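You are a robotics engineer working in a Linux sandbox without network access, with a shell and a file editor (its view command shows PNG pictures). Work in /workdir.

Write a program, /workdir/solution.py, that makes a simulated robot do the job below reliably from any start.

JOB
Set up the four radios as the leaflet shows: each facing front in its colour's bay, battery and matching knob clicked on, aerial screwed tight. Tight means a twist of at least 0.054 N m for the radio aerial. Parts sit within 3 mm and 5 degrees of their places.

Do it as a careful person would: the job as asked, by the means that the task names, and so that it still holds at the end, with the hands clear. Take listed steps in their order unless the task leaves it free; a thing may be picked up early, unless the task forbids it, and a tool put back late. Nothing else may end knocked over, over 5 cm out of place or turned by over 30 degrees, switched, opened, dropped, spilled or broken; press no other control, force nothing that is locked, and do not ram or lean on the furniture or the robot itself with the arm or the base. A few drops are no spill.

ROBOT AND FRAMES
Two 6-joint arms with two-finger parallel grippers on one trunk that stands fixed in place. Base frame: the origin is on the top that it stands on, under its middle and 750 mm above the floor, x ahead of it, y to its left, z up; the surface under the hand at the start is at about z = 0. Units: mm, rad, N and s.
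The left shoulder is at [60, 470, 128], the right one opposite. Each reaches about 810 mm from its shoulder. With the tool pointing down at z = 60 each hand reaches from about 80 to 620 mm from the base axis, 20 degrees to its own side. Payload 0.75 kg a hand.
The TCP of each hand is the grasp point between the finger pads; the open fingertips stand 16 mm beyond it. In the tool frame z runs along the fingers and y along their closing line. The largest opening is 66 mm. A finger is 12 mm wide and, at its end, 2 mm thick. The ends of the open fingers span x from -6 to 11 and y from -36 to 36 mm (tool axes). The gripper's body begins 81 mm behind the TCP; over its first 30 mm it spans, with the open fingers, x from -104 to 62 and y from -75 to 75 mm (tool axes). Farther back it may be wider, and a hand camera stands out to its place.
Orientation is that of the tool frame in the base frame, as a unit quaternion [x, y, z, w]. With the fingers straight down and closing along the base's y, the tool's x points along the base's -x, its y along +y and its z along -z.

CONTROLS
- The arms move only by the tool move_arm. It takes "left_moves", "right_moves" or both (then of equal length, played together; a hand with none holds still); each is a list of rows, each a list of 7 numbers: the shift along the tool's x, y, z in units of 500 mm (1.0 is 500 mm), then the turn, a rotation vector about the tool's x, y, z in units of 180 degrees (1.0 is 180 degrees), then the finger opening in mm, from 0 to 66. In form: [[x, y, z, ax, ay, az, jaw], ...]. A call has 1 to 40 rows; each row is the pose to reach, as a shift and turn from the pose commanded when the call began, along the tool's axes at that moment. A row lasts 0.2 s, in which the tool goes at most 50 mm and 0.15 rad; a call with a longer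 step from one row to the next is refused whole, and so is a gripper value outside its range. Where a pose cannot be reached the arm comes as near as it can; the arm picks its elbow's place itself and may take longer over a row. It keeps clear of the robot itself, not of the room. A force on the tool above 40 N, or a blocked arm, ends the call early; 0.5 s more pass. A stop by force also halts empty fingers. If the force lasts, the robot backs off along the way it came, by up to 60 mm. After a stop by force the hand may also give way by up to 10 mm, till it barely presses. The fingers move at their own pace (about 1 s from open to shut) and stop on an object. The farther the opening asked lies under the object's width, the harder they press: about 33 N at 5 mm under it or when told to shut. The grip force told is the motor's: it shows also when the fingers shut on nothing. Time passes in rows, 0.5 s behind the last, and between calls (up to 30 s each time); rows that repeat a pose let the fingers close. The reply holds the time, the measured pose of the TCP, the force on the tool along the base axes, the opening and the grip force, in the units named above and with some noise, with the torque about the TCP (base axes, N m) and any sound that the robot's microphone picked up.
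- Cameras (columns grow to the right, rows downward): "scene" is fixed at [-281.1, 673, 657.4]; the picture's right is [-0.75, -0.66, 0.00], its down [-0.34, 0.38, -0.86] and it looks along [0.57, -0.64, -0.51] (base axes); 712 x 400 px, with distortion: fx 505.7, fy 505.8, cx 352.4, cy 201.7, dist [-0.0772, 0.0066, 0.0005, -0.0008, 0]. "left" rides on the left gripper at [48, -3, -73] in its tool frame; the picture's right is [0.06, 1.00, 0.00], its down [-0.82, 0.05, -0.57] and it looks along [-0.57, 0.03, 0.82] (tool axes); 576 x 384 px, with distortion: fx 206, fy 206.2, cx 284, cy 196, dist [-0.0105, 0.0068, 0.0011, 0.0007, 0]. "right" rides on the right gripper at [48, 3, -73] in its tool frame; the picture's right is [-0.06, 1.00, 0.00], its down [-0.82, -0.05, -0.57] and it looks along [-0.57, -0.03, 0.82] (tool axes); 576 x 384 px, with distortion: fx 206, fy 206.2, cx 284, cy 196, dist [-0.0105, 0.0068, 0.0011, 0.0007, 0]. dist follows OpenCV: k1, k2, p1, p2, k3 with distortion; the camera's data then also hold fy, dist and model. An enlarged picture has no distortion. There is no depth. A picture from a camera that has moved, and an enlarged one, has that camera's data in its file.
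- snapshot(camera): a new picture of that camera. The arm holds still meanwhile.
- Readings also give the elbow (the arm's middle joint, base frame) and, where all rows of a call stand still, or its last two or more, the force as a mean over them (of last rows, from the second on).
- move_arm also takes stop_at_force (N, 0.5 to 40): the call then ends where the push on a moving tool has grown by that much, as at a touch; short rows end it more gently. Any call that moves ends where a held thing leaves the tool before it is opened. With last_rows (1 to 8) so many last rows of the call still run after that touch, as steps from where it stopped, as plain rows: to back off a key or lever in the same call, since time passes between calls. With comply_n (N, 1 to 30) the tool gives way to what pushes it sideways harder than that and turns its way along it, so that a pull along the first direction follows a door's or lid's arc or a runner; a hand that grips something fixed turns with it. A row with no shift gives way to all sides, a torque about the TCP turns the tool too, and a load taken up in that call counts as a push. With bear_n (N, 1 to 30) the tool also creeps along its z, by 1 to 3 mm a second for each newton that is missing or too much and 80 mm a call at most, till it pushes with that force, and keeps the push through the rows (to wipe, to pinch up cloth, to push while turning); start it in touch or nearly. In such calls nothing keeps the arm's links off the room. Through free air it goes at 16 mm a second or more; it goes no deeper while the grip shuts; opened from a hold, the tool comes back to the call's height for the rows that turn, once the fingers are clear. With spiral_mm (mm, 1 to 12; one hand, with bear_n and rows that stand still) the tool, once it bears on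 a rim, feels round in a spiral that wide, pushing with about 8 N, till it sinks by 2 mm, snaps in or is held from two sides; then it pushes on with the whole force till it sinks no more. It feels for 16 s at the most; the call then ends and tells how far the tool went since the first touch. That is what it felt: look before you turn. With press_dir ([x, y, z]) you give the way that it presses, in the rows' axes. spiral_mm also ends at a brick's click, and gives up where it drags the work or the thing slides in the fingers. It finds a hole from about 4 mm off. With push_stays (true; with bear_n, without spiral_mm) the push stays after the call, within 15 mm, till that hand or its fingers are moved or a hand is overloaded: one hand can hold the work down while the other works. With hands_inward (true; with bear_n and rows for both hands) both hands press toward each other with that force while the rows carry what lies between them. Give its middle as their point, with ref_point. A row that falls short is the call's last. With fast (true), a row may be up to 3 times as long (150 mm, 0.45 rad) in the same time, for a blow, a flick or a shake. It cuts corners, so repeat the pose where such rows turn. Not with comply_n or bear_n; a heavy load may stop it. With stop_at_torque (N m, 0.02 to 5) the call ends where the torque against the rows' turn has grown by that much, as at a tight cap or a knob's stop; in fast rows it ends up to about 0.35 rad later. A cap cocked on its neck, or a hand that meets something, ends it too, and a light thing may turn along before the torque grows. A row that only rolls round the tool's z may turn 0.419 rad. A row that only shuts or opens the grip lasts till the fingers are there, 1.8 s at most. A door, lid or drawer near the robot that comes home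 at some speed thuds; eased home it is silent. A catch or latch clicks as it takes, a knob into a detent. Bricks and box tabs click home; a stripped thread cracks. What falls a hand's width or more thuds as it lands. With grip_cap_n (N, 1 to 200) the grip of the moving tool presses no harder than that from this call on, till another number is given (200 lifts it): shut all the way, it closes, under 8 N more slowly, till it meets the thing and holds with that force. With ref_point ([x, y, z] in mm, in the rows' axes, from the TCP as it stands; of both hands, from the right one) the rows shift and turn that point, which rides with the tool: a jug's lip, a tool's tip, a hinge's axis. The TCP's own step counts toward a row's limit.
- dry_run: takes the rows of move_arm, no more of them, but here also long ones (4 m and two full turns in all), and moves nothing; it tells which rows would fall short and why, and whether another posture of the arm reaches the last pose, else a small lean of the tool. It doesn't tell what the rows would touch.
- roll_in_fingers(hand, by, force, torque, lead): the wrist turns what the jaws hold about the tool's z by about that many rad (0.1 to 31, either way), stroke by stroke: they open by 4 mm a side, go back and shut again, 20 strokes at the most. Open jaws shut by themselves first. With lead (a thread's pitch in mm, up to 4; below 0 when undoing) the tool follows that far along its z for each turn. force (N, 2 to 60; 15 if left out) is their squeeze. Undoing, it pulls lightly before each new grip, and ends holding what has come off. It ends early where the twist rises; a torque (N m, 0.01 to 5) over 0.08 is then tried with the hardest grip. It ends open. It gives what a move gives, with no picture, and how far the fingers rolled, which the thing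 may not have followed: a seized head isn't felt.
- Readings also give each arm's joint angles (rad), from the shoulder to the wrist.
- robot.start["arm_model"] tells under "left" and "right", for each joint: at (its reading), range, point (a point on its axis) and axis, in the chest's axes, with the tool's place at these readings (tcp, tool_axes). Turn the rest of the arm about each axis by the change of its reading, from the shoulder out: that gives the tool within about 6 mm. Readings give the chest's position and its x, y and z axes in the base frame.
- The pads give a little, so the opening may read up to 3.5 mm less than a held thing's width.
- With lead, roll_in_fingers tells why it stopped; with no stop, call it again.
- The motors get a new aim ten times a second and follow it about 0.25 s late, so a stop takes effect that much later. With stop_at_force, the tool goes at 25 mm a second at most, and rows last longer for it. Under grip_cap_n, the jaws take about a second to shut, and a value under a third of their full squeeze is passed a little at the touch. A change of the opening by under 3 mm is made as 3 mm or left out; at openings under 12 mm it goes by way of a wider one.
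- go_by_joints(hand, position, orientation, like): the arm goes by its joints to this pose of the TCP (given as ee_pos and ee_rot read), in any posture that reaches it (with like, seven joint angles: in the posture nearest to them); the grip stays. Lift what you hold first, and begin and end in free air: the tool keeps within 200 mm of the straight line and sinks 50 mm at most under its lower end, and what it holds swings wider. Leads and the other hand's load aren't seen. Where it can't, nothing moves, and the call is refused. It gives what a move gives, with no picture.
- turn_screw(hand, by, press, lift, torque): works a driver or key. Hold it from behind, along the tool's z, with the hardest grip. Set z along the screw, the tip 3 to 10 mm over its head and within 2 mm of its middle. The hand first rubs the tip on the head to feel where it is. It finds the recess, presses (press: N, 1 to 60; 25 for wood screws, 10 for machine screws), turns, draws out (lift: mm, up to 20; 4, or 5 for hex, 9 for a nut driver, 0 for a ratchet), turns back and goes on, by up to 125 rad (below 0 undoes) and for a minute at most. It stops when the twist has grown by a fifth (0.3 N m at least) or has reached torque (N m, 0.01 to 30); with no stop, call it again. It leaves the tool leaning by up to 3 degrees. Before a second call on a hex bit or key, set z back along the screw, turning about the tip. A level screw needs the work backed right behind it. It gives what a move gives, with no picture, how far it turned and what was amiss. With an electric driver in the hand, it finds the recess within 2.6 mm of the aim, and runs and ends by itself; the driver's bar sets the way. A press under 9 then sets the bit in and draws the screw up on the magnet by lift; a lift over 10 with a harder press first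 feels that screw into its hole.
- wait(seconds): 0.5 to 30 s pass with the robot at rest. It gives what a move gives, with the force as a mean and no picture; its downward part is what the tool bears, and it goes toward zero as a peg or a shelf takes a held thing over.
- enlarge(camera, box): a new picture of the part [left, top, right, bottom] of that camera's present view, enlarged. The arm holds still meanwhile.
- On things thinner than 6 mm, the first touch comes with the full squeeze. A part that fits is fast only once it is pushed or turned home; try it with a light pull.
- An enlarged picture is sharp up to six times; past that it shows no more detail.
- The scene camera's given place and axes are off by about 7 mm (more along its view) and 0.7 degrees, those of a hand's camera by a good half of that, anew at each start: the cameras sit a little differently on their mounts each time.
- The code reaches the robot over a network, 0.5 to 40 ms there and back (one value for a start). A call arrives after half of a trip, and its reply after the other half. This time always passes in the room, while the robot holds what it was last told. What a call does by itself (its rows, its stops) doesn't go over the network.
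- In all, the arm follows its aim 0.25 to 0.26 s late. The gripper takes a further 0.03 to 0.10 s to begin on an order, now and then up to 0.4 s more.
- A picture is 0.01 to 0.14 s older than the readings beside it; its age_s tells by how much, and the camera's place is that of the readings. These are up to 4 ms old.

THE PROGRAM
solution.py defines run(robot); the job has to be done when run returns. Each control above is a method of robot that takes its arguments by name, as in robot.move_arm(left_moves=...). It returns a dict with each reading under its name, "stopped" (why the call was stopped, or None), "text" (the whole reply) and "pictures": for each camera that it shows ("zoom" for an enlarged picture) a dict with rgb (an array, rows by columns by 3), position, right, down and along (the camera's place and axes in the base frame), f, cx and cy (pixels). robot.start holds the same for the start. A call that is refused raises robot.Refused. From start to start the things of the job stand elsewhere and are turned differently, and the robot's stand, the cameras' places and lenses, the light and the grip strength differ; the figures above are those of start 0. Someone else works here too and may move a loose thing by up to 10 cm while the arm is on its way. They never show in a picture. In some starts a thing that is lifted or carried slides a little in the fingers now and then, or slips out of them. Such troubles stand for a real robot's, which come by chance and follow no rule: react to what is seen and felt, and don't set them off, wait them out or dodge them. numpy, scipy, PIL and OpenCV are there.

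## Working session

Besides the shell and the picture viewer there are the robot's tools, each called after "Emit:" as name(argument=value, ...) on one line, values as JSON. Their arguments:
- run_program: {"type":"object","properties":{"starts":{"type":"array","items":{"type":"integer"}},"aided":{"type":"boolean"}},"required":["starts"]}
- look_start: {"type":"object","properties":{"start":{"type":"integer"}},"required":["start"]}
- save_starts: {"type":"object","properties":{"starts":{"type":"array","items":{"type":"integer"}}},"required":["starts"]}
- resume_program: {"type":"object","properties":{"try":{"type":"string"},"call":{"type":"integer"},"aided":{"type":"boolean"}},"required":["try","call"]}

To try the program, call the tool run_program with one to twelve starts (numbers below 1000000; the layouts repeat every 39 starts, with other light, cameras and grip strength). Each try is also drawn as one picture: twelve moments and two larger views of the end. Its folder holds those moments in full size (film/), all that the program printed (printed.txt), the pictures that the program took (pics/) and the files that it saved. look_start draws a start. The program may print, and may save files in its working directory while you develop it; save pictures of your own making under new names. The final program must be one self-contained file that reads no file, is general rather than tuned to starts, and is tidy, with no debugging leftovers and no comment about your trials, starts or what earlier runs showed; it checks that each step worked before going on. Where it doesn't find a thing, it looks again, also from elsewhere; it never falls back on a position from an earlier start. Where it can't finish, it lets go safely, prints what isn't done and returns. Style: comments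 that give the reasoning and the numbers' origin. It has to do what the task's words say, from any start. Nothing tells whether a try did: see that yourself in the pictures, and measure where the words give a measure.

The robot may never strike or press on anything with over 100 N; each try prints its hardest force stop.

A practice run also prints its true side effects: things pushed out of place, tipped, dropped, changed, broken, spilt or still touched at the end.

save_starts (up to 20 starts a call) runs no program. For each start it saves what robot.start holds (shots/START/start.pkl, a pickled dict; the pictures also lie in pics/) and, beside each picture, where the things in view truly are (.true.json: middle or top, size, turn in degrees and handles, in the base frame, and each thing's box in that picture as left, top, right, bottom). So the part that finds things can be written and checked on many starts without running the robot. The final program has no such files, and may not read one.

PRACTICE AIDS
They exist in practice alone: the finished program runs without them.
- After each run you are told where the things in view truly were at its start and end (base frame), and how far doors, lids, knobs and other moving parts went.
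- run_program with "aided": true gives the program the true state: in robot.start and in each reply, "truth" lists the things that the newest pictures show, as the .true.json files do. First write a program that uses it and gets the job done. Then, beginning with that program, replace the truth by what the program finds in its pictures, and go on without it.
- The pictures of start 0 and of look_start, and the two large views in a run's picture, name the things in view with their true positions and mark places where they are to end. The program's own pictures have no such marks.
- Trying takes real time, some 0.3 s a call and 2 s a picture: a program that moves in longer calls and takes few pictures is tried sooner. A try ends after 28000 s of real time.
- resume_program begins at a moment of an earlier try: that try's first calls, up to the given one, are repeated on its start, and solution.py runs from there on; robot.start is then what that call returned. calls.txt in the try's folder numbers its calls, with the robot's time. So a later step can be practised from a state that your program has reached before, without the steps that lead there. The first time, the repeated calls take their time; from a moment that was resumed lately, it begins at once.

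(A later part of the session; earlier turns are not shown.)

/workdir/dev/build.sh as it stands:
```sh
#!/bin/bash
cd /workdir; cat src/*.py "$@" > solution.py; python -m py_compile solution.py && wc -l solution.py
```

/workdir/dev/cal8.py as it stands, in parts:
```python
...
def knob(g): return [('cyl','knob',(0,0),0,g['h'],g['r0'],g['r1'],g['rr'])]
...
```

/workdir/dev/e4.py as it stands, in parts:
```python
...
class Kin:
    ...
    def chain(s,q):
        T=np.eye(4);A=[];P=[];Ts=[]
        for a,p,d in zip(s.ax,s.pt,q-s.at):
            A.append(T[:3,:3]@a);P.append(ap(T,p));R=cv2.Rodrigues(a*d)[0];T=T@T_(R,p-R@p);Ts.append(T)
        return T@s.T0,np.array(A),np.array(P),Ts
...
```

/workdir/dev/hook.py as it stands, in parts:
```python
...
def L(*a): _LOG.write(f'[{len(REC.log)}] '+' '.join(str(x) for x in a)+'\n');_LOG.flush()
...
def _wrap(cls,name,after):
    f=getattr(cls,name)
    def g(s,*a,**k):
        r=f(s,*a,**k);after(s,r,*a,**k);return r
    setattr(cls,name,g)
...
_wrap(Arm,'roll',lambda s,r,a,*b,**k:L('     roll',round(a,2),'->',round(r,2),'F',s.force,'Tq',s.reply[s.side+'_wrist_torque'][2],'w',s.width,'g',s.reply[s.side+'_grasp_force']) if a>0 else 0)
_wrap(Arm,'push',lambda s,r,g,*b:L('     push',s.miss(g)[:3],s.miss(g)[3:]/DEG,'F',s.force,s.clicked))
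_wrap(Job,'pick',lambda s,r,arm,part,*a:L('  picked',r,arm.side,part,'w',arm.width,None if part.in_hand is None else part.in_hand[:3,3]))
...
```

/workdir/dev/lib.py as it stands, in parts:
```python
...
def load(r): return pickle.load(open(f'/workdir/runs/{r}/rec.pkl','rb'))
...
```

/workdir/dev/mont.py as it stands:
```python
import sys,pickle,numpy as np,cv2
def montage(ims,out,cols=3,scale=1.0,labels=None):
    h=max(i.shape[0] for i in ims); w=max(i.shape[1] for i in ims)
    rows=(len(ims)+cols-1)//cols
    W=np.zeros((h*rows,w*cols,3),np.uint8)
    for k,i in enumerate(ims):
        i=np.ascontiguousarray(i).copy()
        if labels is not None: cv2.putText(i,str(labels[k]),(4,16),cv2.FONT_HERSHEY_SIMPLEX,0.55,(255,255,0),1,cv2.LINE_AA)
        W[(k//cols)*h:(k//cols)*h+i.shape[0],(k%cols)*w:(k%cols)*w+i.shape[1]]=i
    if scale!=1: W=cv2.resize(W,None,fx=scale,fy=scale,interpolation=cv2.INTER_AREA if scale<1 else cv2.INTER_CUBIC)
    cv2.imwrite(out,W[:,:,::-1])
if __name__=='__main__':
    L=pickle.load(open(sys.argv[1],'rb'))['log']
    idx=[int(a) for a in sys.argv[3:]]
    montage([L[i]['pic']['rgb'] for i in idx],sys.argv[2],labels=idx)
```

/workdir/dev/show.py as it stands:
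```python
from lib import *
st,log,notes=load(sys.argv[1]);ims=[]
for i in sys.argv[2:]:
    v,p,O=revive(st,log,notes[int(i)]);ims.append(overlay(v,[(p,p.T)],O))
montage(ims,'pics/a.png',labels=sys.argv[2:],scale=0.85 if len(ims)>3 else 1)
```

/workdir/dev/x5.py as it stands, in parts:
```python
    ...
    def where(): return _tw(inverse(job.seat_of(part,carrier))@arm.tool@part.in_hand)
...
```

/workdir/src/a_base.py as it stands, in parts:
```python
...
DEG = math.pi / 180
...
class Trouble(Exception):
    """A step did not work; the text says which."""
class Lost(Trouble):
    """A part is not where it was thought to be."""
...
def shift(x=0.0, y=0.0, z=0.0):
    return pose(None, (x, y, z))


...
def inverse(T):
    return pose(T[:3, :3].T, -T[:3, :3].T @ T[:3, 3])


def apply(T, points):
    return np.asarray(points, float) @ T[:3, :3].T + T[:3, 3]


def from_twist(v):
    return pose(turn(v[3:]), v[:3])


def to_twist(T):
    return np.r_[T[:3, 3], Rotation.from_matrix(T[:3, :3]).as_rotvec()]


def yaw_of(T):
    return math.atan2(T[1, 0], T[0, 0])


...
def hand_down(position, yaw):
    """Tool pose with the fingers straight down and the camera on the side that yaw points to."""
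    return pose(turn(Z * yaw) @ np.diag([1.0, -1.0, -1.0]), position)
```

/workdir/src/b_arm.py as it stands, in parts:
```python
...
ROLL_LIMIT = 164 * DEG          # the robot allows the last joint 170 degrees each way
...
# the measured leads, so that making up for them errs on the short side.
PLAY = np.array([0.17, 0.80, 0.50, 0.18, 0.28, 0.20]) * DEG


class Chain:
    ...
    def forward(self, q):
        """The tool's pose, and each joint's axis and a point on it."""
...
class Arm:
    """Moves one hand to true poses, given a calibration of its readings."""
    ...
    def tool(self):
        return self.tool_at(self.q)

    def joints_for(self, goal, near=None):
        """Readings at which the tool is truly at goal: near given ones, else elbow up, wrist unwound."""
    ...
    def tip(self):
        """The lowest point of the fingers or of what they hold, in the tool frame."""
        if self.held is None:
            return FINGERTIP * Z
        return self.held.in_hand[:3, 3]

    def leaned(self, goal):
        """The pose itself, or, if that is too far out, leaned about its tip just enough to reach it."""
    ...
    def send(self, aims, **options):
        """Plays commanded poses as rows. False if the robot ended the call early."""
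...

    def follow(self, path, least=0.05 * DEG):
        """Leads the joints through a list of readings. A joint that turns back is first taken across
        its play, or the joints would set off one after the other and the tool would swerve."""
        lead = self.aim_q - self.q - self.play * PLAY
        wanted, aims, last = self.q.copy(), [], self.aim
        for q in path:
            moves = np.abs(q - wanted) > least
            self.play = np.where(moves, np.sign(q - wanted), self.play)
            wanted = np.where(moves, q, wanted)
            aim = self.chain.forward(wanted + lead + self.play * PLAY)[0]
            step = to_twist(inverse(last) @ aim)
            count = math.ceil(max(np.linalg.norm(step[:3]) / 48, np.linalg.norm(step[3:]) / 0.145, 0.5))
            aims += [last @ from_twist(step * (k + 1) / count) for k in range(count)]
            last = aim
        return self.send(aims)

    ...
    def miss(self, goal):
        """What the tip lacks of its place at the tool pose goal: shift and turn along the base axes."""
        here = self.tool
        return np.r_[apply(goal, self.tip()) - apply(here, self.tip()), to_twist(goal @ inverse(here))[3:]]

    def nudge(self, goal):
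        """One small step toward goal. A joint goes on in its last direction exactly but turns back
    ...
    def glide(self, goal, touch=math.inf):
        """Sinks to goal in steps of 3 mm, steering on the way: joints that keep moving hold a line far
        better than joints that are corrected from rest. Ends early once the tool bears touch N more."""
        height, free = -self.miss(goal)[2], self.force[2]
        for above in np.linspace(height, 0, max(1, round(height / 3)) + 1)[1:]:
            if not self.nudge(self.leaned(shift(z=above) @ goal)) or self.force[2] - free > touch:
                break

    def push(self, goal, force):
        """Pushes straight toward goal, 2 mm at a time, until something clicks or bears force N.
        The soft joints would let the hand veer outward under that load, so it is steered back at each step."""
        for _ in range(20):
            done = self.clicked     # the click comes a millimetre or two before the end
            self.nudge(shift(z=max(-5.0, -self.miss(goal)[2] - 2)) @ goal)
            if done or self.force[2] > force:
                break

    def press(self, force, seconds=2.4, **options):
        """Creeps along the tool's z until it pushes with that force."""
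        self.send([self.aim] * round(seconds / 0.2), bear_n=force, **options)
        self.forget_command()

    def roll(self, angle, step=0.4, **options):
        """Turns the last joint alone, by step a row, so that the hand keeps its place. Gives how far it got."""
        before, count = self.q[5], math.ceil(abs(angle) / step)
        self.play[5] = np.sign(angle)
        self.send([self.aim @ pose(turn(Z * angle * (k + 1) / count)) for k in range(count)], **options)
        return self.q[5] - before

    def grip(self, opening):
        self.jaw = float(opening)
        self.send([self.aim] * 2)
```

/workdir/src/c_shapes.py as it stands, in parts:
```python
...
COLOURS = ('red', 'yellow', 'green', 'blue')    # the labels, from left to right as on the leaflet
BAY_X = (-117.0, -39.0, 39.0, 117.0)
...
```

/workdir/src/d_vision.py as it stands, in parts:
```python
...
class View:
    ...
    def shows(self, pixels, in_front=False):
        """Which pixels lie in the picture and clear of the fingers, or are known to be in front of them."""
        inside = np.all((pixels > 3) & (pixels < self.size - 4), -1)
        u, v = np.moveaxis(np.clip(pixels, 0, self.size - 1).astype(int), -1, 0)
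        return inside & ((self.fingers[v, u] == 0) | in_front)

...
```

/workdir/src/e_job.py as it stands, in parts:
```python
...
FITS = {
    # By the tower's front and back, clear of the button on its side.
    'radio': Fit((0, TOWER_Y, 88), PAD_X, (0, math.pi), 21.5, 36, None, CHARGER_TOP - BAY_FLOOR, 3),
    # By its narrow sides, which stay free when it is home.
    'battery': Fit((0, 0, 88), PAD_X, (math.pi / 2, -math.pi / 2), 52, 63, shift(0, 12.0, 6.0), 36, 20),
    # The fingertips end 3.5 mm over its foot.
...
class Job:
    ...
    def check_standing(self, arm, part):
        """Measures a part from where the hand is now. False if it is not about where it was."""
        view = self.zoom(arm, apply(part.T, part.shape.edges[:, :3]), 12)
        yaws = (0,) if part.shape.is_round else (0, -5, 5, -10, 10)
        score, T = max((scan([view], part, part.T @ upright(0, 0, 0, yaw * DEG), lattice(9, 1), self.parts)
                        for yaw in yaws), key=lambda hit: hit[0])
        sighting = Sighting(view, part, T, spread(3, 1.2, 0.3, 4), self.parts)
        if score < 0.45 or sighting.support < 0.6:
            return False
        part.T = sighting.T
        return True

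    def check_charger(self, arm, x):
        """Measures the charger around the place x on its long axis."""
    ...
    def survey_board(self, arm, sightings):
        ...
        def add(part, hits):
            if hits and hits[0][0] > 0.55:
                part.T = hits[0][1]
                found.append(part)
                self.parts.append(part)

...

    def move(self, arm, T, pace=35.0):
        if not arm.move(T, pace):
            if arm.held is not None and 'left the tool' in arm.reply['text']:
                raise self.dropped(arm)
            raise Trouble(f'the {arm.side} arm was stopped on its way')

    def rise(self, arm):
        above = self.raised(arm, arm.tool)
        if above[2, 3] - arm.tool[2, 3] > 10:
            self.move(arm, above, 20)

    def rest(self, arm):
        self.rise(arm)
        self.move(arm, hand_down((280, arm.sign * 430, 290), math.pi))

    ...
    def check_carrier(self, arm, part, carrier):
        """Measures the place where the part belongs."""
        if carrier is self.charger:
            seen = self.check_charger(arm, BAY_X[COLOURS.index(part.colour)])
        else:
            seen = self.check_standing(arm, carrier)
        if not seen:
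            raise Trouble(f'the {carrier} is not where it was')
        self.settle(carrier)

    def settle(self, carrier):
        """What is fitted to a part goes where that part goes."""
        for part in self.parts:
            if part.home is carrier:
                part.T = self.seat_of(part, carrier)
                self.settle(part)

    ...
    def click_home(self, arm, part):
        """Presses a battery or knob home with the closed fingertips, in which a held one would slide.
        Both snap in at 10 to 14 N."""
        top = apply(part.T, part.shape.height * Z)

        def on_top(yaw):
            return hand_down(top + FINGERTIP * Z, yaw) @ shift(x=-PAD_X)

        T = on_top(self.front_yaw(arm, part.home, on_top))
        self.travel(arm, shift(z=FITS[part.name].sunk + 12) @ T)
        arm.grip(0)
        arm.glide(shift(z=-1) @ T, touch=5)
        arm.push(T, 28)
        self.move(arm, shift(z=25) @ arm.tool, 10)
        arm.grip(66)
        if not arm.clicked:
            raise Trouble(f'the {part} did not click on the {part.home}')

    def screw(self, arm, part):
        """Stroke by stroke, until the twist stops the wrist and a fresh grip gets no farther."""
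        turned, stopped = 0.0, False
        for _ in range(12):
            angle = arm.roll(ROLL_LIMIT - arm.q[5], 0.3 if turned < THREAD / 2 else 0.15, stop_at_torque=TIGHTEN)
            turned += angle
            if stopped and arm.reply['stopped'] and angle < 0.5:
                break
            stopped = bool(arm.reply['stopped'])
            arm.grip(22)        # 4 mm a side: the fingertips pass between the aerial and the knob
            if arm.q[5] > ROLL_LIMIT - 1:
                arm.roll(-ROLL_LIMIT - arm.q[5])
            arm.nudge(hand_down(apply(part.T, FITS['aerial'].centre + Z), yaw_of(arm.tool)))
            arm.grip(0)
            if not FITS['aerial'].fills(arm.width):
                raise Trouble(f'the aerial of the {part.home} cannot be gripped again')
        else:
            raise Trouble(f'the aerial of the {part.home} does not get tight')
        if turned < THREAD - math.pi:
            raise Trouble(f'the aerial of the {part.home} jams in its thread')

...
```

View /workdir/pics/a.png

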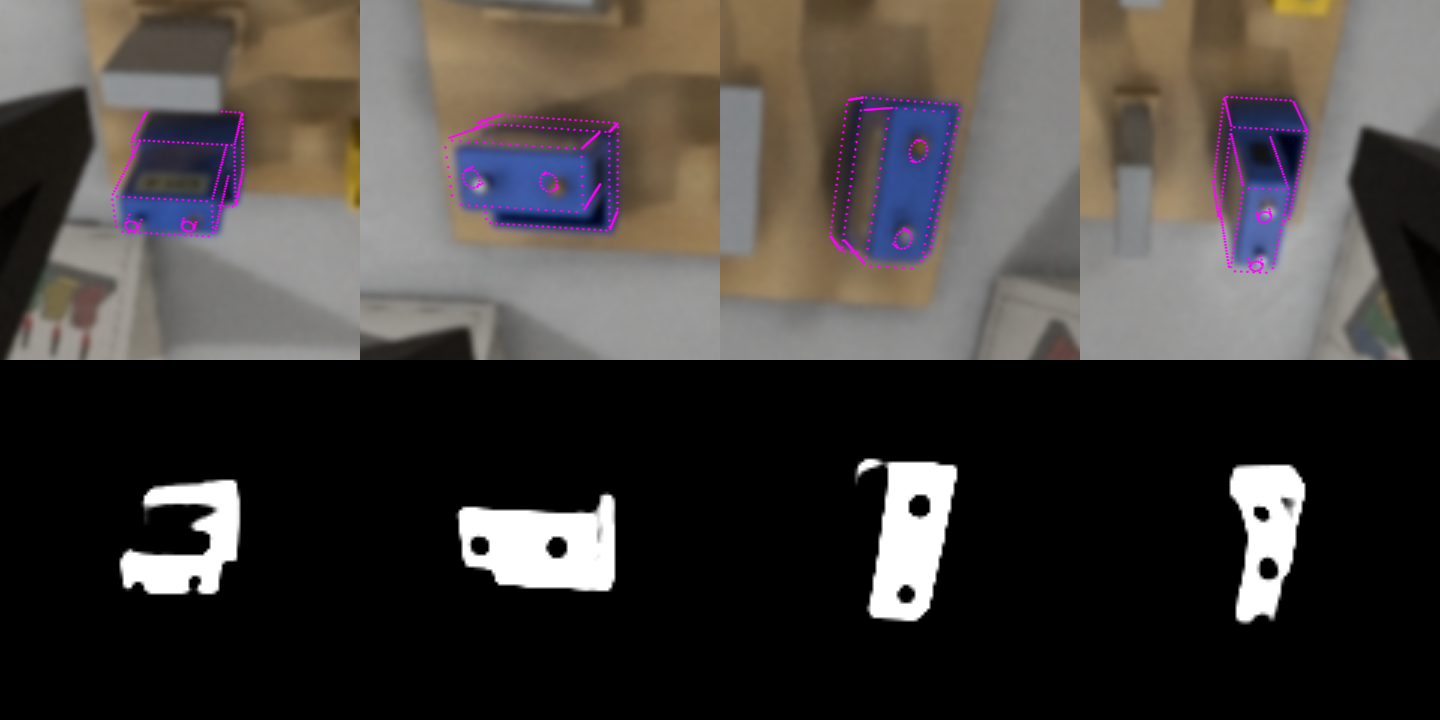

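```bash
cd /workdir; tail -42 runs/025_start10/log.txt | cut -c1-170
```

```text
[238]   done blue radio [-0.7 -0.2  0.5  0.3 -0.1  0.7]
[238] install battery red radio
[242]     sight 50 battery  sup 0.90 n 110 d [-0.  -0.2  1.1 -0.1 -0.1 -0.3]
[249]     glide [0.7 0.5 0.2] [ 0.2  0.2 -0.4] [0.7 0.7 1. ]
[252]     sight 51 battery held sup 0.72 n 112 d [-0.9 -0.3  0.3  0.1  1.   0.2]
[252]   picked True right battery w 51.3 [ 2.9 -1.7 86.7]
[253]   ** MOVED radio battery [ 298. -192.   55.] -> [ 302. -193.  187.] -88.0 0
[254]   ** MOVED radio battery [ 302. -193.  187.] -> [328. -15. 188.] 155.0 3
[256]     sight 52 battery held sup 0.81 n 137 d [ 0.3  0.4 -0.   0.2 -0.2  0.2]
[257]     sight 53 red radio  sup 1.00 n 43 d [-0.4 -0.8  0.3  0.   0.   0.3]
[257]    rel [ -0.4   6.4 103.    0.2   0.2]
[258]   ** MOVED radio battery [328. -15. 188.] -> [333. -18. 110.] 155.0 1
[259]     sight 54 battery held sup 0.82 n 137 d [-0.1  0.1 -0.   0.   0.1  0. ]
[260]     sight 55 red radio  sup 0.00 n 0 d [-0.4  0.4 -0.   0.  -0.   1. ]
[260] Traceback (most recent call last):
  File "solution.py", line 1536, in run
    try: JOB.run()
         ~~~~~~~^^
  File "solution.py", line 1445, in run
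    self.install(part, carrier)
    ~~~~~~~~~~~~^^^^^^^^^^^^^^^
  File "solution.py", line 1531, in _install
    s.working=1;L('install',part,carrier);_inst(s,part,carrier,*a);L('  done',part,_tw(inverse(s.seat_of(part,carrier))@part.T))
                                          ~~~~~^^^^^^^^^^^^^^^^^^^
  File "solution.py", line 1423, in install
    return self.fit_on(arm, part, carrier)
           ~~~~~~~~~~~^^^^^^^^^^^^^^^^^^^^
  File "solution.py", line 1363, in fit_on
    self.insert(arm, part, carrier)
    ~~~~~~~~~~~^^^^^^^^^^^^^^^^^^^^
  File "solution.py", line 1301, in insert
    measure()
    ~~~~~~~^^
  File "solution.py", line 1288, in measure
    self.check_carrier(arm, part, carrier)
    ~~~~~~~~~~~~~~~~~~^^^^^^^^^^^^^^^^^^^^
  File "solution.py", line 1509, in g
    r=f(s,*a,**k);after(s,r,*a,**k);return r
  File "solution.py", line 1262, in check_carrier
    raise Trouble(f'the {carrier} is not where it was')
<run_path>.Trouble: the red radio is not where it was
```

```bash
cd /workdir; python dev/show.py 025_start10 52 53 54 55; grep -n -A28 'install battery' runs/025_start6/log.txt | grep -E 'radio  sup|rel|install' | cut -c1-120 | head -40
```

```text
113:[253] install battery green radio
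121-[272]     sight 54 green radio  sup 0.88 n 194 d [-0.4  0.2  2.4 -0.4  0.1  0.3]
122-[272]    rel [ -2.3   7.7 101.2   8.2   1.1]
124-[275]     sight 56 green radio  sup 0.89 n 168 d [ 0.  -0.2  0.3 -0.   0.1 -0. ]
125-[275]    rel [-1.4  2.8 52.9  3.6  0.6]
128-[280]     sight 58 green radio  sup 0.89 n 168 d [0.2 0.  0.7 0.5 0.1 0. ]
129-[280]    rel [ 0.1 -0.6 42.5  1.9  0.5]
133-[286]     sight 60 green radio  sup 0.89 n 167 d [-0.2  0.5 -0.4 -0.4  0.   0.1]
134-[286]    rel [-0.5 -1.  13.7  1.   0.6]
138:[303] install battery blue radio
146-[322]     sight 64 blue radio  sup 0.88 n 194 d [-0.4 -0.5  2.2 -0.4  0.1  0.2]
147-[322]    rel [  2.2   7.4 100.8   6.5  -0. ]
149-[325]     sight 66 blue radio  sup 0.86 n 173 d [ 0.5  0.1  0.4 -0.   0.   0.1]
150-[325]    rel [-0.6  7.1 55.8  2.5  0. ]
153-[331]     sight 68 blue radio  sup 0.87 n 167 d [-0.1 -0.1 -0.2 -0.   0.1 -0.1]
154-[331]    rel [ 0.5  0.3 44.9  0.1 -0.7]
159-[339]     sight 70 blue radio  sup 0.81 n 167 d [-0.5  1.9 -0.   0.   0.1  1.7]
160-[339]    rel [ 0.5 -2.2 13.4 -1.5 -0.9]
165:[359] install battery red radio
173-[379]     sight 74 red radio  sup 1.00 n 43 d [-0.9 -1.2  0.8  0.1 -0.   0.3]
174-[379]    rel [  2.1   8.2 103.    0.2  -0.2]
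176-[382]     sight 76 red radio  sup 0.74 n 39 d [ 0.1 -0.2 -0.1  0.  -0.  -1. ]
177-[382]    rel [ 0.4  5.9 55.6  0.  -0.2]
180-[388]     sight 78 red radio  sup 1.00 n 43 d [-0.2  0.2  0.9  0.  -0.   1.1]
181-[388]    rel [ 1.4  1.  45.4 -0.2  0.2]
185-[396]     sight 80 red radio  sup 0.94 n 106 d [ 0.2 -0.1  0.8 -0.2 -0.2 -0.2]
186-[396]    rel [ 1.1 -0.8 14.9 -0.8  0.2]
190:[405] install battery yellow radio
198-[424]     sight 84 yellow radio  sup 1.00 n 41 d [-0.5 -0.8  0.5  0.  -0.  -0.2]
199-[424]    rel [  2.    8.2 104.4   0.3  -0.3]
201-[427]     sight 86 yellow radio  sup 1.00 n 41 d [-0.2  0.1  0.6  0.  -0.   0. ]
202-[427]    rel [-0.2  3.2 56.1  0.1 -0.2]
205-[433]     sight 88 yellow radio  sup 0.98 n 42 d [-0.2  0.   0.5  0.  -0.   0.1]
206-[433]    rel [ 0.6  0.9 43.7 -0.  -0.2]
210-[440]     sight 90 yellow radio  sup 0.95 n 105 d [-0.3  0.4  0.3 -0.2 -0.1  0.2]
211-[440]    rel [ 1.3 -0.7 15.1  0.4 -0.3]
215-[456] install green knob green radio
```

View /workdir/pics/a.png

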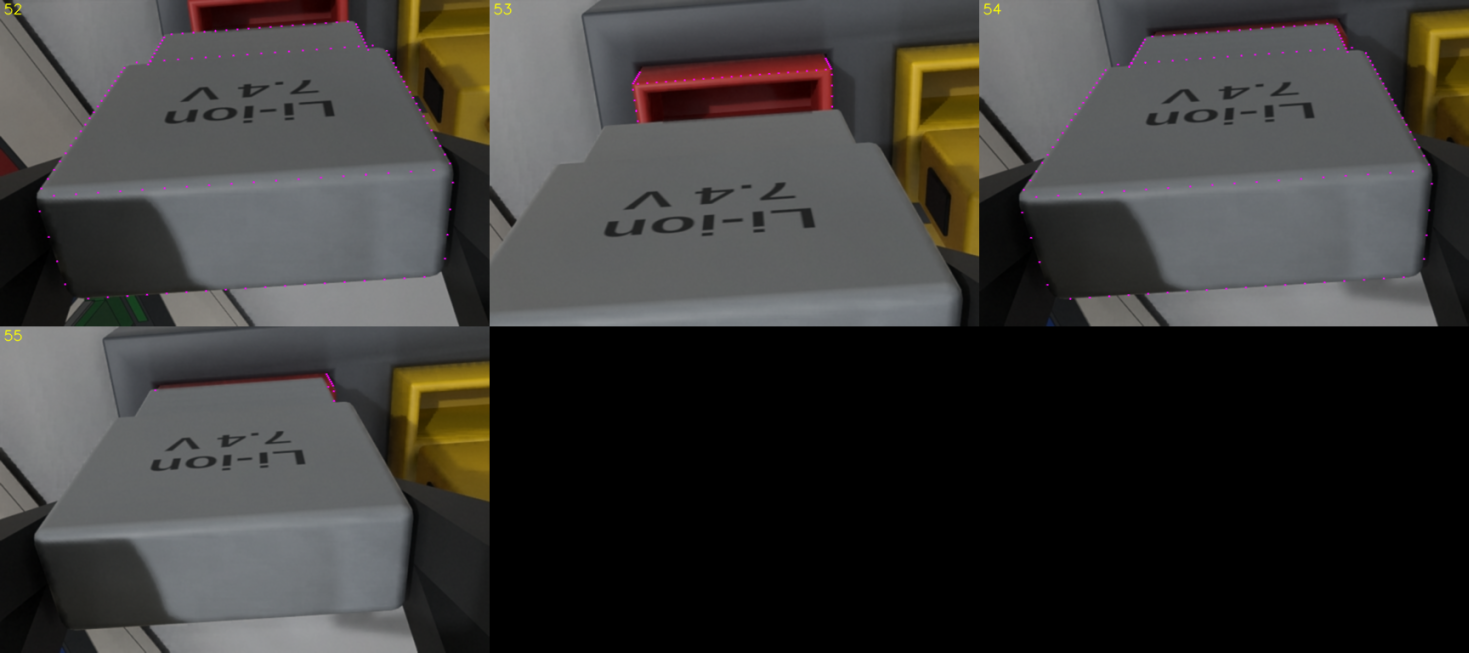

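```bash
cd /workdir/dev; cat > t9.py <<'E'
from lib import *
run=sys.argv[1];a,b=int(sys.argv[2]),int(sys.argv[3])
st,log,notes=load(run);_,states=pickle.load(open(f'/workdir/runs/{run}/states.pkl','rb'))
for i in range(a,b):
    n,k,r=log[i]
    if n!='move_arm' or not states.get(i+1): continue
    side='left' if 'left_moves' in k else 'right';A=[x for x in pickle.loads(states[i+1])['arms'] if x['side']==side][0]
    rows=k[side+'_moves'];o={x:y for x,y in k.items() if 'moves' not in x}
    print(i,side[0],len(rows),'dz %.1f'%(-rows[-1][2]*500),'rz %.2f'%(rows[-1][5]*np.pi),'jaw',rows[-1][6],o,'pos',np.array(r[side+'_ee_pos']).round(1),'lead',(A['aim'][:3,3]-A['read'][:3,3]).round(1),'F',r[side+'_wrist_force'],(r['stopped'] or '')[:20])
E
grep -n 'install aerial\|done aerial' ../runs/025_start6/log.txt | cut -c1-80; python t9.py 025_start6 655 712
```

```text
303:[613] install aerial green radio
335:[672]   done aerial [ 0.8 -2.6  0.4  0.3 -0.1 -0. ]
336:[672] install aerial blue radio
363:[727]   done aerial [-0.3 -0.9 -1.3  0.1 -0.4  0. ]
364:[727] install aerial yellow radio
391:[783]   done aerial [ 0.4 -1.2 -0.6  0.  -0.2 -0. ]
392:[783] install aerial red radio
418:[841]   done aerial [ 0.3 -0.3 -1.  -0.1 -0.3  0. ]
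655 r 15 dz -0.0 rz 0.57 jaw 22.0 {} pos [264.1  27.9 150.6] lead [ 0.9 -1.2 21.1] F [-0.1, -0.8, -1.3] 
656 r 1 dz 2.5 rz -0.00 jaw 22.0 {} pos [265.1  30.7 145. ] lead [ 0.3 -1.5 29.1] F [3.3, 8.2, 1.7] 
657 r 2 dz -0.0 rz 0.00 jaw 0.0 {} pos [265.   30.6 145.4] lead [ 0.4 -1.4 28.7] F [0.1, 0.5, -0.2] 
658 r 20 dz -0.0 rz -0.56 jaw 0.0 {'stop_at_torque': 0.08} pos [265.5  30.4 151. ] lead [-0.1 -1.2 23.1] F [1.8, 2.9, -1.1] 
659 r 2 dz -0.0 rz 0.00 jaw 22.0 {} pos [265.4  30.4 151.1] lead [ 0.  -1.2 23. ] F [2.3, 3.4, 0.8] 
660 r 15 dz -0.0 rz 0.56 jaw 22.0 {} pos [264.7  30.8 149.2] lead [ 0.7 -1.6 24.9] F [2.2, 5.3, 0.9] 
661 r 1 dz 2.9 rz -0.00 jaw 22.0 {} pos [264.6  30.7 149. ] lead [ 0.1 -3.  27.9] F [2.8, 6.3, 0.6] 
662 r 2 dz -0.0 rz 0.00 jaw 0.0 {} pos [263.9  29.6 149.1] lead [ 0.8 -1.9 27.8] F [-0.5, -1.0, 0.3] 
663 r 39 dz -0.0 rz -0.56 jaw 0.0 {'stop_at_torque': 0.08} pos [263.6  29.2 151.1] lead [0. 0. 0.] F [-2.5, -5.0, -4.5] stopped in row 33 (r
664 r 2 dz -0.0 rz 0.00 jaw 22.0 {} pos [263.5  29.2 151. ] lead [0.1 0.  0.1] F [0.6, 3.4, 1.4] 
665 r 1 dz -0.0 rz -0.00 jaw 22.0 {} pos [263.5  29.1 150.8] lead [0.1 0.1 0.3] F [0.9, 2.7, 0.8] 
666 r 2 dz -0.0 rz 0.00 jaw 0.0 {} pos [263.5  29.  151.5] lead [ 0.1  0.2 -0.4] F [-1.5, -3.3, -0.4] 
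667 r 7 dz -0.0 rz 1.00 jaw 0.0 {'stop_at_torque': 0.08} pos [263.5  29.  151.5] lead [0. 0. 0.] F [0.0, 0.7, -0.3] stopped in row 3 (ri
668 r 2 dz -0.0 rz 0.00 jaw 26.0 {} pos [263.5  29.  151.6] lead [ 0.   0.  -0.1] F [-1.4, -5.2, -2.1] 
669 r 9 dz 74.3 rz -0.00 jaw 26.0 {} pos [263.1  26.3 211.5] lead [ 0.4 -1.3 14.6] F [-0.7, -1.9, -2.6] 
670 r 2 dz -0.0 rz 0.00 jaw 66.0 {} pos [263.3  26.5 213.1] lead [ 0.2 -1.5 13. ] F [4.2, 7.7, 3.0] 
672 r 20 dz 16.1 rz -1.52 jaw 66.0 {} pos [ 231.3 -298.5  215.3] lead [-4.9 -0.8  1.5] F [1.1, 1.5, 1.1] 
673 r 7 dz -113.6 rz 0.01 jaw 66.0 {} pos [ 226.5 -296.6  110.5] lead [-5.1  1.4 -7.2] F [0.8, -0.8, 2.1] 
675 r 2 dz -0.0 rz 0.00 jaw 26.0 {} pos [ 225.7 -295.9  109.6] lead [-4.3  0.7 -6.3] F [-0.3, -1.2, 1.3] 
676 r 2 dz -13.3 rz 0.01 jaw 26.0 {} pos [ 227.7 -295.    96.2] lead [-4.1 -2.3 -6.3] F [0.7, -1.2, 2.1] 
677 r 1 dz -3.7 rz -0.00 jaw 26.0 {} pos [ 227.2 -297.9   90.9] lead [-4.2 -1.2 -4.7] F [1.3, 0.4, 1.5] 
678 r 5 dz -35.4 rz -0.01 jaw 26.0 {} pos [ 226.4 -294.8   57.1] lead [-5.6 -1.6 -6.3] F [0.9, 0.5, 1.9] 
679 r 1 dz -2.4 rz 0.01 jaw 26.0 {} pos [ 227.1 -297.2   52.8] lead [-4.3 -2.  -4.4] F [-0.2, 0.7, 1.9] 
680 r 1 dz -1.4 rz 0.00 jaw 26.0 {} pos [ 227.4 -297.4   50.9] lead [-4.4 -1.2 -3.9] F [-0.1, 0.5, 2.1] 
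681 r 1 dz -1.8 rz 0.00 jaw 26.0 {} pos [ 228.1 -296.7   48. ] lead [-5.1 -1.1 -2.8] F [-0.3, 1.0, 1.7] 
682 r 1 dz -1.5 rz 0.00 jaw 26.0 {} pos [ 227.7 -295.1   47.1] lead [-5.3 -2.5 -3.4] F [-0.3, -0.4, 1.1] 
683 r 2 dz -0.0 rz 0.00 jaw 0.0 {} pos [ 227.2 -295.    46.6] lead [-4.8 -2.6 -2.9] F [1.1, 0.1, 0.4] 
684 r 5 dz 32.6 rz 0.00 jaw 0.0 {} pos [ 227.7 -295.9   69.8] lead [-0.4  1.9  6.2] F [-0.3, 0.2, -2.9] 
686 r 11 dz 161.0 rz -0.00 jaw 0.0 {} pos [ 227.7 -301.7  230.4] lead [-2.7  3.2  6.8] F [0.2, 0.0, -2.0] 
687 r 12 dz -8.3 rz -0.28 jaw 0.0 {} pos [316.5  -7.9 231.4] lead [-2.2  2.9 -5.7] F [-3.3, -6.3, -3.3] 
688 r 4 dz -59.6 rz 0.02 jaw 0.0 {} pos [329.5 -10.6 175.1] lead [ 0.8  0.3 -9.5] F [1.2, 0.5, 2.3] 
691 r 1 dz -3.0 rz 0.00 jaw 0.0 {} pos [330.9 -10.2 172.7] lead [  0.6  -0.7 -10.2] F [-0.6, 0.7, 1.6] 
692 r 1 dz -3.8 rz -0.00 jaw 0.0 {} pos [331.1 -10.4 166.8] lead [ 0.3 -1.3 -8.1] F [0.6, 1.0, 1.0] 
693 r 1 dz -1.3 rz -0.00 jaw 0.0 {} pos [331.1 -10.4 166.6] lead [ 0.1 -1.6 -9.1] F [0.1, 0.5, 1.0] 
696 r 1 dz -2.5 rz -0.00 jaw 0.0 {} pos [330.9 -10.8 161.7] lead [ 0.1 -1.6 -6.7] F [-2.3, -4.6, -1.7] 
697 r 1 dz 14.3 rz -0.00 jaw 0.0 {} pos [332.   -9.7 158.4] lead [-1.6 -3.5 11.1] F [4.3, 6.9, 2.1] 
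698 r 1 dz -0.4 rz 0.00 jaw 0.0 {} pos [331.  -11.6 154.6] lead [-1.7 -2.8 14.5] F [4.6, 8.5, 1.4] 
699 r 1 dz 0.1 rz -0.00 jaw 0.0 {} pos [331.3 -11.1 154.8] lead [-2.3 -2.6 14.4] F [4.4, 7.2, 2.3] 
700 r 1 dz -3.4 rz 0.00 jaw 0.0 {} pos [330.7 -11.4 152.5] lead [-2.2 -2.2 13.3] F [5.0, 7.7, 0.9] 
703 r 10 dz -0.0 rz 2.84 jaw 0.0 {'stop_at_torque': 0.08} pos [329.9 -13.2 152.5] lead [-1.4 -0.4 13.3] F [-0.2, 1.4, -1.3] 
704 r 2 dz -0.0 rz 0.00 jaw 22.0 {} pos [330.  -13.1 153. ] lead [-1.5 -0.5 12.8] F [1.3, 0.3, -1.4] 
705 r 15 dz -0.0 rz 0.56 jaw 22.0 {} pos [329.6 -12.3 155.5] lead [-1.1 -1.3 10.3] F [3.5, 3.5, 1.8] 
706 r 1 dz -4.9 rz -0.01 jaw 22.0 {} pos [328.  -12.6 152.3] lead [-1.3 -1.1  8.7] F [3.9, 5.9, 2.2] 
707 r 2 dz -0.0 rz 0.00 jaw 0.0 {} pos [328.1 -12.8 152.2] lead [-1.4 -0.9  8.8] F [2.3, 4.8, -0.4] 
708 r 20 dz -0.0 rz -0.56 jaw 0.0 {'stop_at_torque': 0.08} pos [327.5 -13.3 151.7] lead [-0.8 -0.4  9.3] F [-1.1, -1.2, 0.1] 
709 r 2 dz -0.0 rz 0.00 jaw 22.0 {} pos [328.1 -12.5 154. ] lead [-1.4 -1.2  7. ] F [0.5, 0.3, -1.1] 
710 r 15 dz -0.0 rz 0.56 jaw 22.0 {} pos [327.8 -12.4 154.2] lead [-1.1 -1.3  6.8] F [-0.4, -0.2, -0.3] 
711 r 1 dz -3.6 rz 0.01 jaw 22.0 {} pos [330.8 -14.2 149.1] lead [ 0.  -2.2  8.2] F [3.4, 5.6, 2.1] 
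```

```bash
cd /workdir/dev; python t9.py 025_start6 634 657; cat t8.py; python t8.py 025_start4 025_start6 2>&1 | cut -c1-200 | head -30
```

```text
634 r 1 dz -4.4 rz -0.00 jaw 0.0 {} pos [264.9  27.7 170.6] lead [ 1.6 -0.2 -5. ] F [-1.3, -2.3, 0.3] 
635 r 1 dz 0.9 rz -0.00 jaw 0.0 {} pos [265.8  29.5 168.2] lead [ 0.9 -0.3 -1.8] F [1.2, 3.3, 1.1] 
636 r 1 dz 0.0 rz -0.00 jaw 0.0 {} pos [265.7  29.5 170.2] lead [ 0.5 -0.  -3.7] F [-2.4, -6.6, -2.8] 
637 r 1 dz -4.5 rz -0.00 jaw 0.0 {} pos [265.9  29.7 166.6] lead [ 0.   0.1 -4.6] F [-3.1, -4.9, -1.5] 
640 r 1 dz -1.8 rz -0.01 jaw 0.0 {} pos [264.2  30.2 161.8] lead [-1.2  0.9 -1.5] F [1.2, 3.2, 2.4] 
641 r 1 dz 0.2 rz 0.02 jaw 0.0 {} pos [264.1  30.4 161.4] lead [-0.6  0.8 -0.9] F [1.0, 1.9, -0.8] 
642 r 1 dz -2.4 rz 0.00 jaw 0.0 {} pos [265.1  30.2 163.8] lead [-1.   1.2 -5.7] F [-2.0, -3.6, -1.1] 
643 r 1 dz -7.4 rz -0.00 jaw 0.0 {} pos [265.2  30.6 159.7] lead [-1.5  1.4 -9.1] F [0.1, 1.5, 1.8] 
644 r 1 dz -6.6 rz -0.00 jaw 0.0 {} pos [264.8  31.5 152.8] lead [-1.6  0.8 -8.8] F [-0.7, -1.9, 2.1] 
645 r 12 dz -0.0 rz 0.00 jaw 0.0 {'bear_n': 6} pos [264.5  31.3 152.5] lead [0. 0. 0.] F [0.3, -0.1, 8.7] 
648 r 9 dz -0.0 rz 2.67 jaw 0.0 {'stop_at_torque': 0.08} pos [263.5  31.  153.2] lead [ 1.   0.3 -0.7] F [-3.4, -8.7, 4.7] 
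649 r 2 dz -0.0 rz 0.00 jaw 22.0 {} pos [263.9  32.6 148.4] lead [ 0.6 -1.3  4.1] F [0.8, 1.8, 1.6] 
650 r 15 dz -0.0 rz 0.56 jaw 22.0 {} pos [263.6  32.2 139.5] lead [ 0.9 -0.9 13. ] F [1.4, 2.8, 1.0] 
651 r 1 dz 18.9 rz 0.00 jaw 22.0 {} pos [261.8  28.3 142.7] lead [ 3.2 -1.6 29. ] F [3.0, 7.7, 2.5] 
652 r 2 dz -0.0 rz 0.00 jaw 0.0 {} pos [262.   28.1 143.1] lead [ 3.  -1.4 28.6] F [1.0, 3.0, 0.0] 
653 r 20 dz -0.0 rz -0.56 jaw 0.0 {'stop_at_torque': 0.08} pos [264.1  28.6 149.3] lead [ 0.9 -1.9 22.4] F [1.4, 3.4, -0.8] 
654 r 2 dz -0.0 rz 0.00 jaw 22.0 {} pos [264.1  28.5 149.5] lead [ 0.9 -1.8 22.2] F [2.7, 4.2, 1.1] 
655 r 15 dz -0.0 rz 0.57 jaw 22.0 {} pos [264.1  27.9 150.6] lead [ 0.9 -1.2 21.1] F [-0.1, -0.8, -1.3] 
656 r 1 dz 2.5 rz -0.00 jaw 22.0 {} pos [265.1  30.7 145. ] lead [ 0.3 -1.5 29.1] F [3.3, 8.2, 1.7] 
from lib import *
import re
for run in sys.argv[1:]:
    st,log,notes=load(run);txt=open(f'/workdir/runs/{run}/log.txt').read()
    for blk in txt.split('install aerial')[1:]:
        r=[int(m[1]) for m in re.finditer(r'\[(\d+)\]      roll',blk)]
        if not r: continue
        side=list(log[r[0]-1][1])[0].split('_')[0];i0=r[0]-2
        while log[i0][0]!='move_arm': i0-=1
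        p0=np.array(log[i0][2][side+'_ee_pos']);out=[]
        for j in range(r[0]-1,r[-1]):
            p=np.array(log[j][2][side+'_ee_pos'])-p0;n=len(log[j][1][side+'_moves'])
            out.append(('S' if j+1 in r else 'b' if n>3 else 'n' if n==1 else 'g')+f"{p[2]:.0f}"+(f"({np.hypot(*p[:2]):.0f})" if np.hypot(*p[:2])>2 else ''))
        print(run[-7:],r[0],' '.join(out))
_start4 684 S-0 g-0 b-1 n-1 g-1 S-0 g-0 b1 n1 g1 S1 g2 b2 n2 g2 S2 g2 b3 n-0 g-1 S-1 g-2 n-2 g-2 S-2(2)
_start4 744 S-0 g0 b-4 n-4 g-3 S-3 g-3 b-2 n-2 g-2 S-1 g-1 b-0 n-0 g-0 S-0 g0 b0 n-2 g-3 S-3 g-3 n-3 g-3 S-3
_start4 805 S0 g0 b-1 n-1 g-1 S-2 g-2 b-2(3) n-1 g-0 S1 g1 b2 n2 g2 S1 g1 n-9 g-9 S-8
_start4 859 S-2 g-2 b-3 n-3 g-3 S-4 g-4 b-4 n-4 g-4 S-5 g-5 b-5 n-5 g-5 S-6 g-6 b-6 n-6 g-5 S-5 g-5 n-7 g-7(2) S-7(2)
_start6 649 S1 g-4 b-13 n-10(4) g-9(4) S-3(3) g-3(3) b-2(3) n-8 g-7 S-2 g-1 b-3 n-4 g-3 S-1(2) g-2(2) n-2(2) g-1(3) S-1(3)
_start6 704 S0 g0 b3 n-0(3) g-0(3) S-1(4) g2(3) b2(3) n-3(3) g-3(3) S-3(5) g-3(5) b0(4) n-2(2) g-2(3) S-2(3) g-2(3) n-2(3) g-2(3) S-2(3)
_start6 760 S-1 g-3 b-5 n0 g0 S2 g2 b2 n2(2) g2 S2 g2 b2(2) n-3 g-3 S-3 g-3 n-3 g-3 S-3
_start6 818 S-1 g-1 b-2 n-3 g-3 S-3(2) g-3(2) b-4(3) n-1(2) g-1(2) S-1 g0 b0 n-0(2) g-2(2) S-3(3) g-3(2) n-3 g-3 S-3(2)
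```

```bash
cd /workdir; python - <<'E'
p='src/b_arm.py';s=open(p).read()
s=s.replace('''PLAY = np.array([0.17, 0.80, 0.50, 0.18, 0.28, 0.20]) * DEG
''','''PLAY = np.array([0.17, 0.80, 0.50, 0.18, 0.28, 0.20]) * DEG
STIFFNESS = np.array([120, 120, 120, 50, 55, 13]) * 1000.0      # N mm/rad, measured by pushing on the table
''')
a=s.index('    def follow(');b=s.index('    def move(')
s=s[:a]+'''    def command(self, path):
        """Plays a list of commanded joint angles, in rows of 48 mm and 0.145 rad at most."""
        aims, last = [], self.aim
        for q in path:
            aim = self.chain.forward(q)[0]
            step = to_twist(inverse(last) @ aim)
            count = math.ceil(max(np.linalg.norm(step[:3]) / 48, np.linalg.norm(step[3:]) / 0.145, 0.5))
            aims += [last @ from_twist(step * (k + 1) / count) for k in range(count)]
            last = aim
        return self.send(aims)

    def follow(self, path, least=0.05 * DEG):
        """Leads the joints through a list of readings. A joint that turns back is first taken across
        its play, or the joints would set off one after the other and the tool would swerve."""
        lead = self.aim_q - self.q - self.play * PLAY
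        wanted, commands = self.q.copy(), []
        for q in path:
            moves = np.abs(q - wanted) > least
            self.play = np.where(moves, np.sign(q - wanted), self.play)
            wanted = np.where(moves, q, wanted)
            commands.append(wanted + lead + self.play * PLAY)
        return self.command(commands)

'''+s[b:]
a=s.index('    def push(');b=s.index('    def press(')
s=s[:a]+'''    def push(self, goal, force):
        """Pushes down toward goal, harder by steps, until something clicks or bears force N; then eases off.
        A command that only lay deeper would make the soft joints push outward too, so each joint is
        given just the lead whose torque adds up to a vertical force."""
        lead, load, height = self.aim_q - self.q - self.play * PLAY, 0.0, math.inf
        for _ in range(30):
            done = self.clicked     # the click comes a millimetre or two before the end
            before, height = height, -self.miss(goal)[2]
            load += 3.0 if before - height < 1 else 0.0
            q = self.joints_for(self.leaned(shift(z=height - 2) @ goal), self.q)
            _, axes, points = self.chain.forward(self.q)
            torques = np.cross(axes, apply(self.read, self.tip()) - points) @ -Z
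            if not self.command([q + lead + torques * load / STIFFNESS]):
                return
            if done or self.force[2] > force or load > 1.5 * force:
                break
        self.play[:] = 0
        self.command([self.q + lead])

'''+s[b:]
open(p,'w').write(s)

p='src/e_job.py';s=open(p).read()
s=s.replace('''        if score < 0.45 or sighting.support < 0.6:
            return False''','''        # Of a fitted part, which cannot have gone far, a strip may be all that shows.
        if sighting.support < 0.6 or (score < 0.45 and part.home is None):
            return False''')
s=s.replace('''            if hits and hits[0][0] > 0.55:
                part.T''','''            # A radio's glossy front mirrors the wood, which takes from its score.
            if hits and hits[0][0] > (0.45 if part.name == 'radio' else 0.55):
                part.T''')
s=s.replace('''        if carrier is self.charger:
            seen = self.check_charger(arm, BAY_X[COLOURS.index(part.colour)])
        else:
            seen = self.check_standing(arm, carrier)
        if not seen:
            raise Trouble(f'the {carrier} is not where it was')
        self.settle(carrier)
''','''        if carrier is self.charger or not self.check_standing(arm, carrier):
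            # A radio that the held battery hides is taken to be where its bay is.
            if not self.check_charger(arm, BAY_X[COLOURS.index(carrier.colour or part.colour)]):
                raise Lost(self.charger)
            carrier = self.charger
        self.settle(carrier)
''')
s=s.replace('''        turned, stopped = 0.0, False
        for _ in range(12):''','''        turned, stopped, level = 0.0, False, arm.tool[2, 3]

        def keep_level():
            """The open hand may sag, and its fingertips have to stay over the knob."""
            if not -3.5 < arm.tool[2, 3] - level < 5:
                self.move(arm, shift(z=level - arm.tool[2, 3]) @ arm.tool)

        for _ in range(12):''')
s=s.replace('''                arm.roll(-ROLL_LIMIT - arm.q[5])
            arm.nudge(hand_down(apply(part.T, FITS['aerial'].centre + Z), yaw_of(arm.tool)))
''','''                keep_level()
                arm.roll(-ROLL_LIMIT - arm.q[5])
            keep_level()
''')
s=s.replace('''        arm.glide(shift(z=-1) @ T, touch=5)
        arm.push(T, 28)
        self.move(arm, shift(z=25) @ arm.tool, 10)
        arm.grip(66)
        if not arm.clicked:
            raise Trouble(f'the {part} did not click on the {part.home}')
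''','''        for force in (22, 26, 30):
            arm.glide(shift(z=-1) @ T, touch=5)
            arm.push(T, force)
            self.move(arm, shift(z=15) @ arm.tool, 10)
            if arm.clicked:
                return self.move(arm, shift(z=15) @ arm.tool, 10)
        raise Trouble(f'the {part} did not click on the {part.home}')
''')
s=s.replace('''    def rest(self, arm):
        self.rise(arm)
''','''    def rest(self, arm):
        self.rise(arm)
''')
open(p,'w').write(s)
p='dev/hook.py';s=open(p).read()
s=s.replace('''_wrap(Arm,'push',lambda s,r,g,*b:L('     push',s.miss(g)[:3],s.miss(g)[3:]/DEG,'F',s.force,s.clicked))''','''_push=Arm.push
def _p(s,g,*b):
    i=len(REC.log);_push(s,g,*b);F=np.array([r[s.side+'_wrist_force'] for _,_,r in REC.log[i:]])
    L('     push',s.miss(g)[:3],s.miss(g)[3:]/DEG,'steps',len(F),'Fmax %.0f lat %.0f'%(F[:,2].max(),np.hypot(F[:,0],F[:,1]).max()),'F',s.force,s.clicked)
Arm.push=_p''')
open(p,'w').write(s)
E
grep -n "arm.grip(66)\|arm.jaw = 66" src/e_job.py; dev/build.sh dev/hook.py
```

```text
341:        arm.jaw = 66.0
379:        arm.grip(66)
1582 solution.py
```

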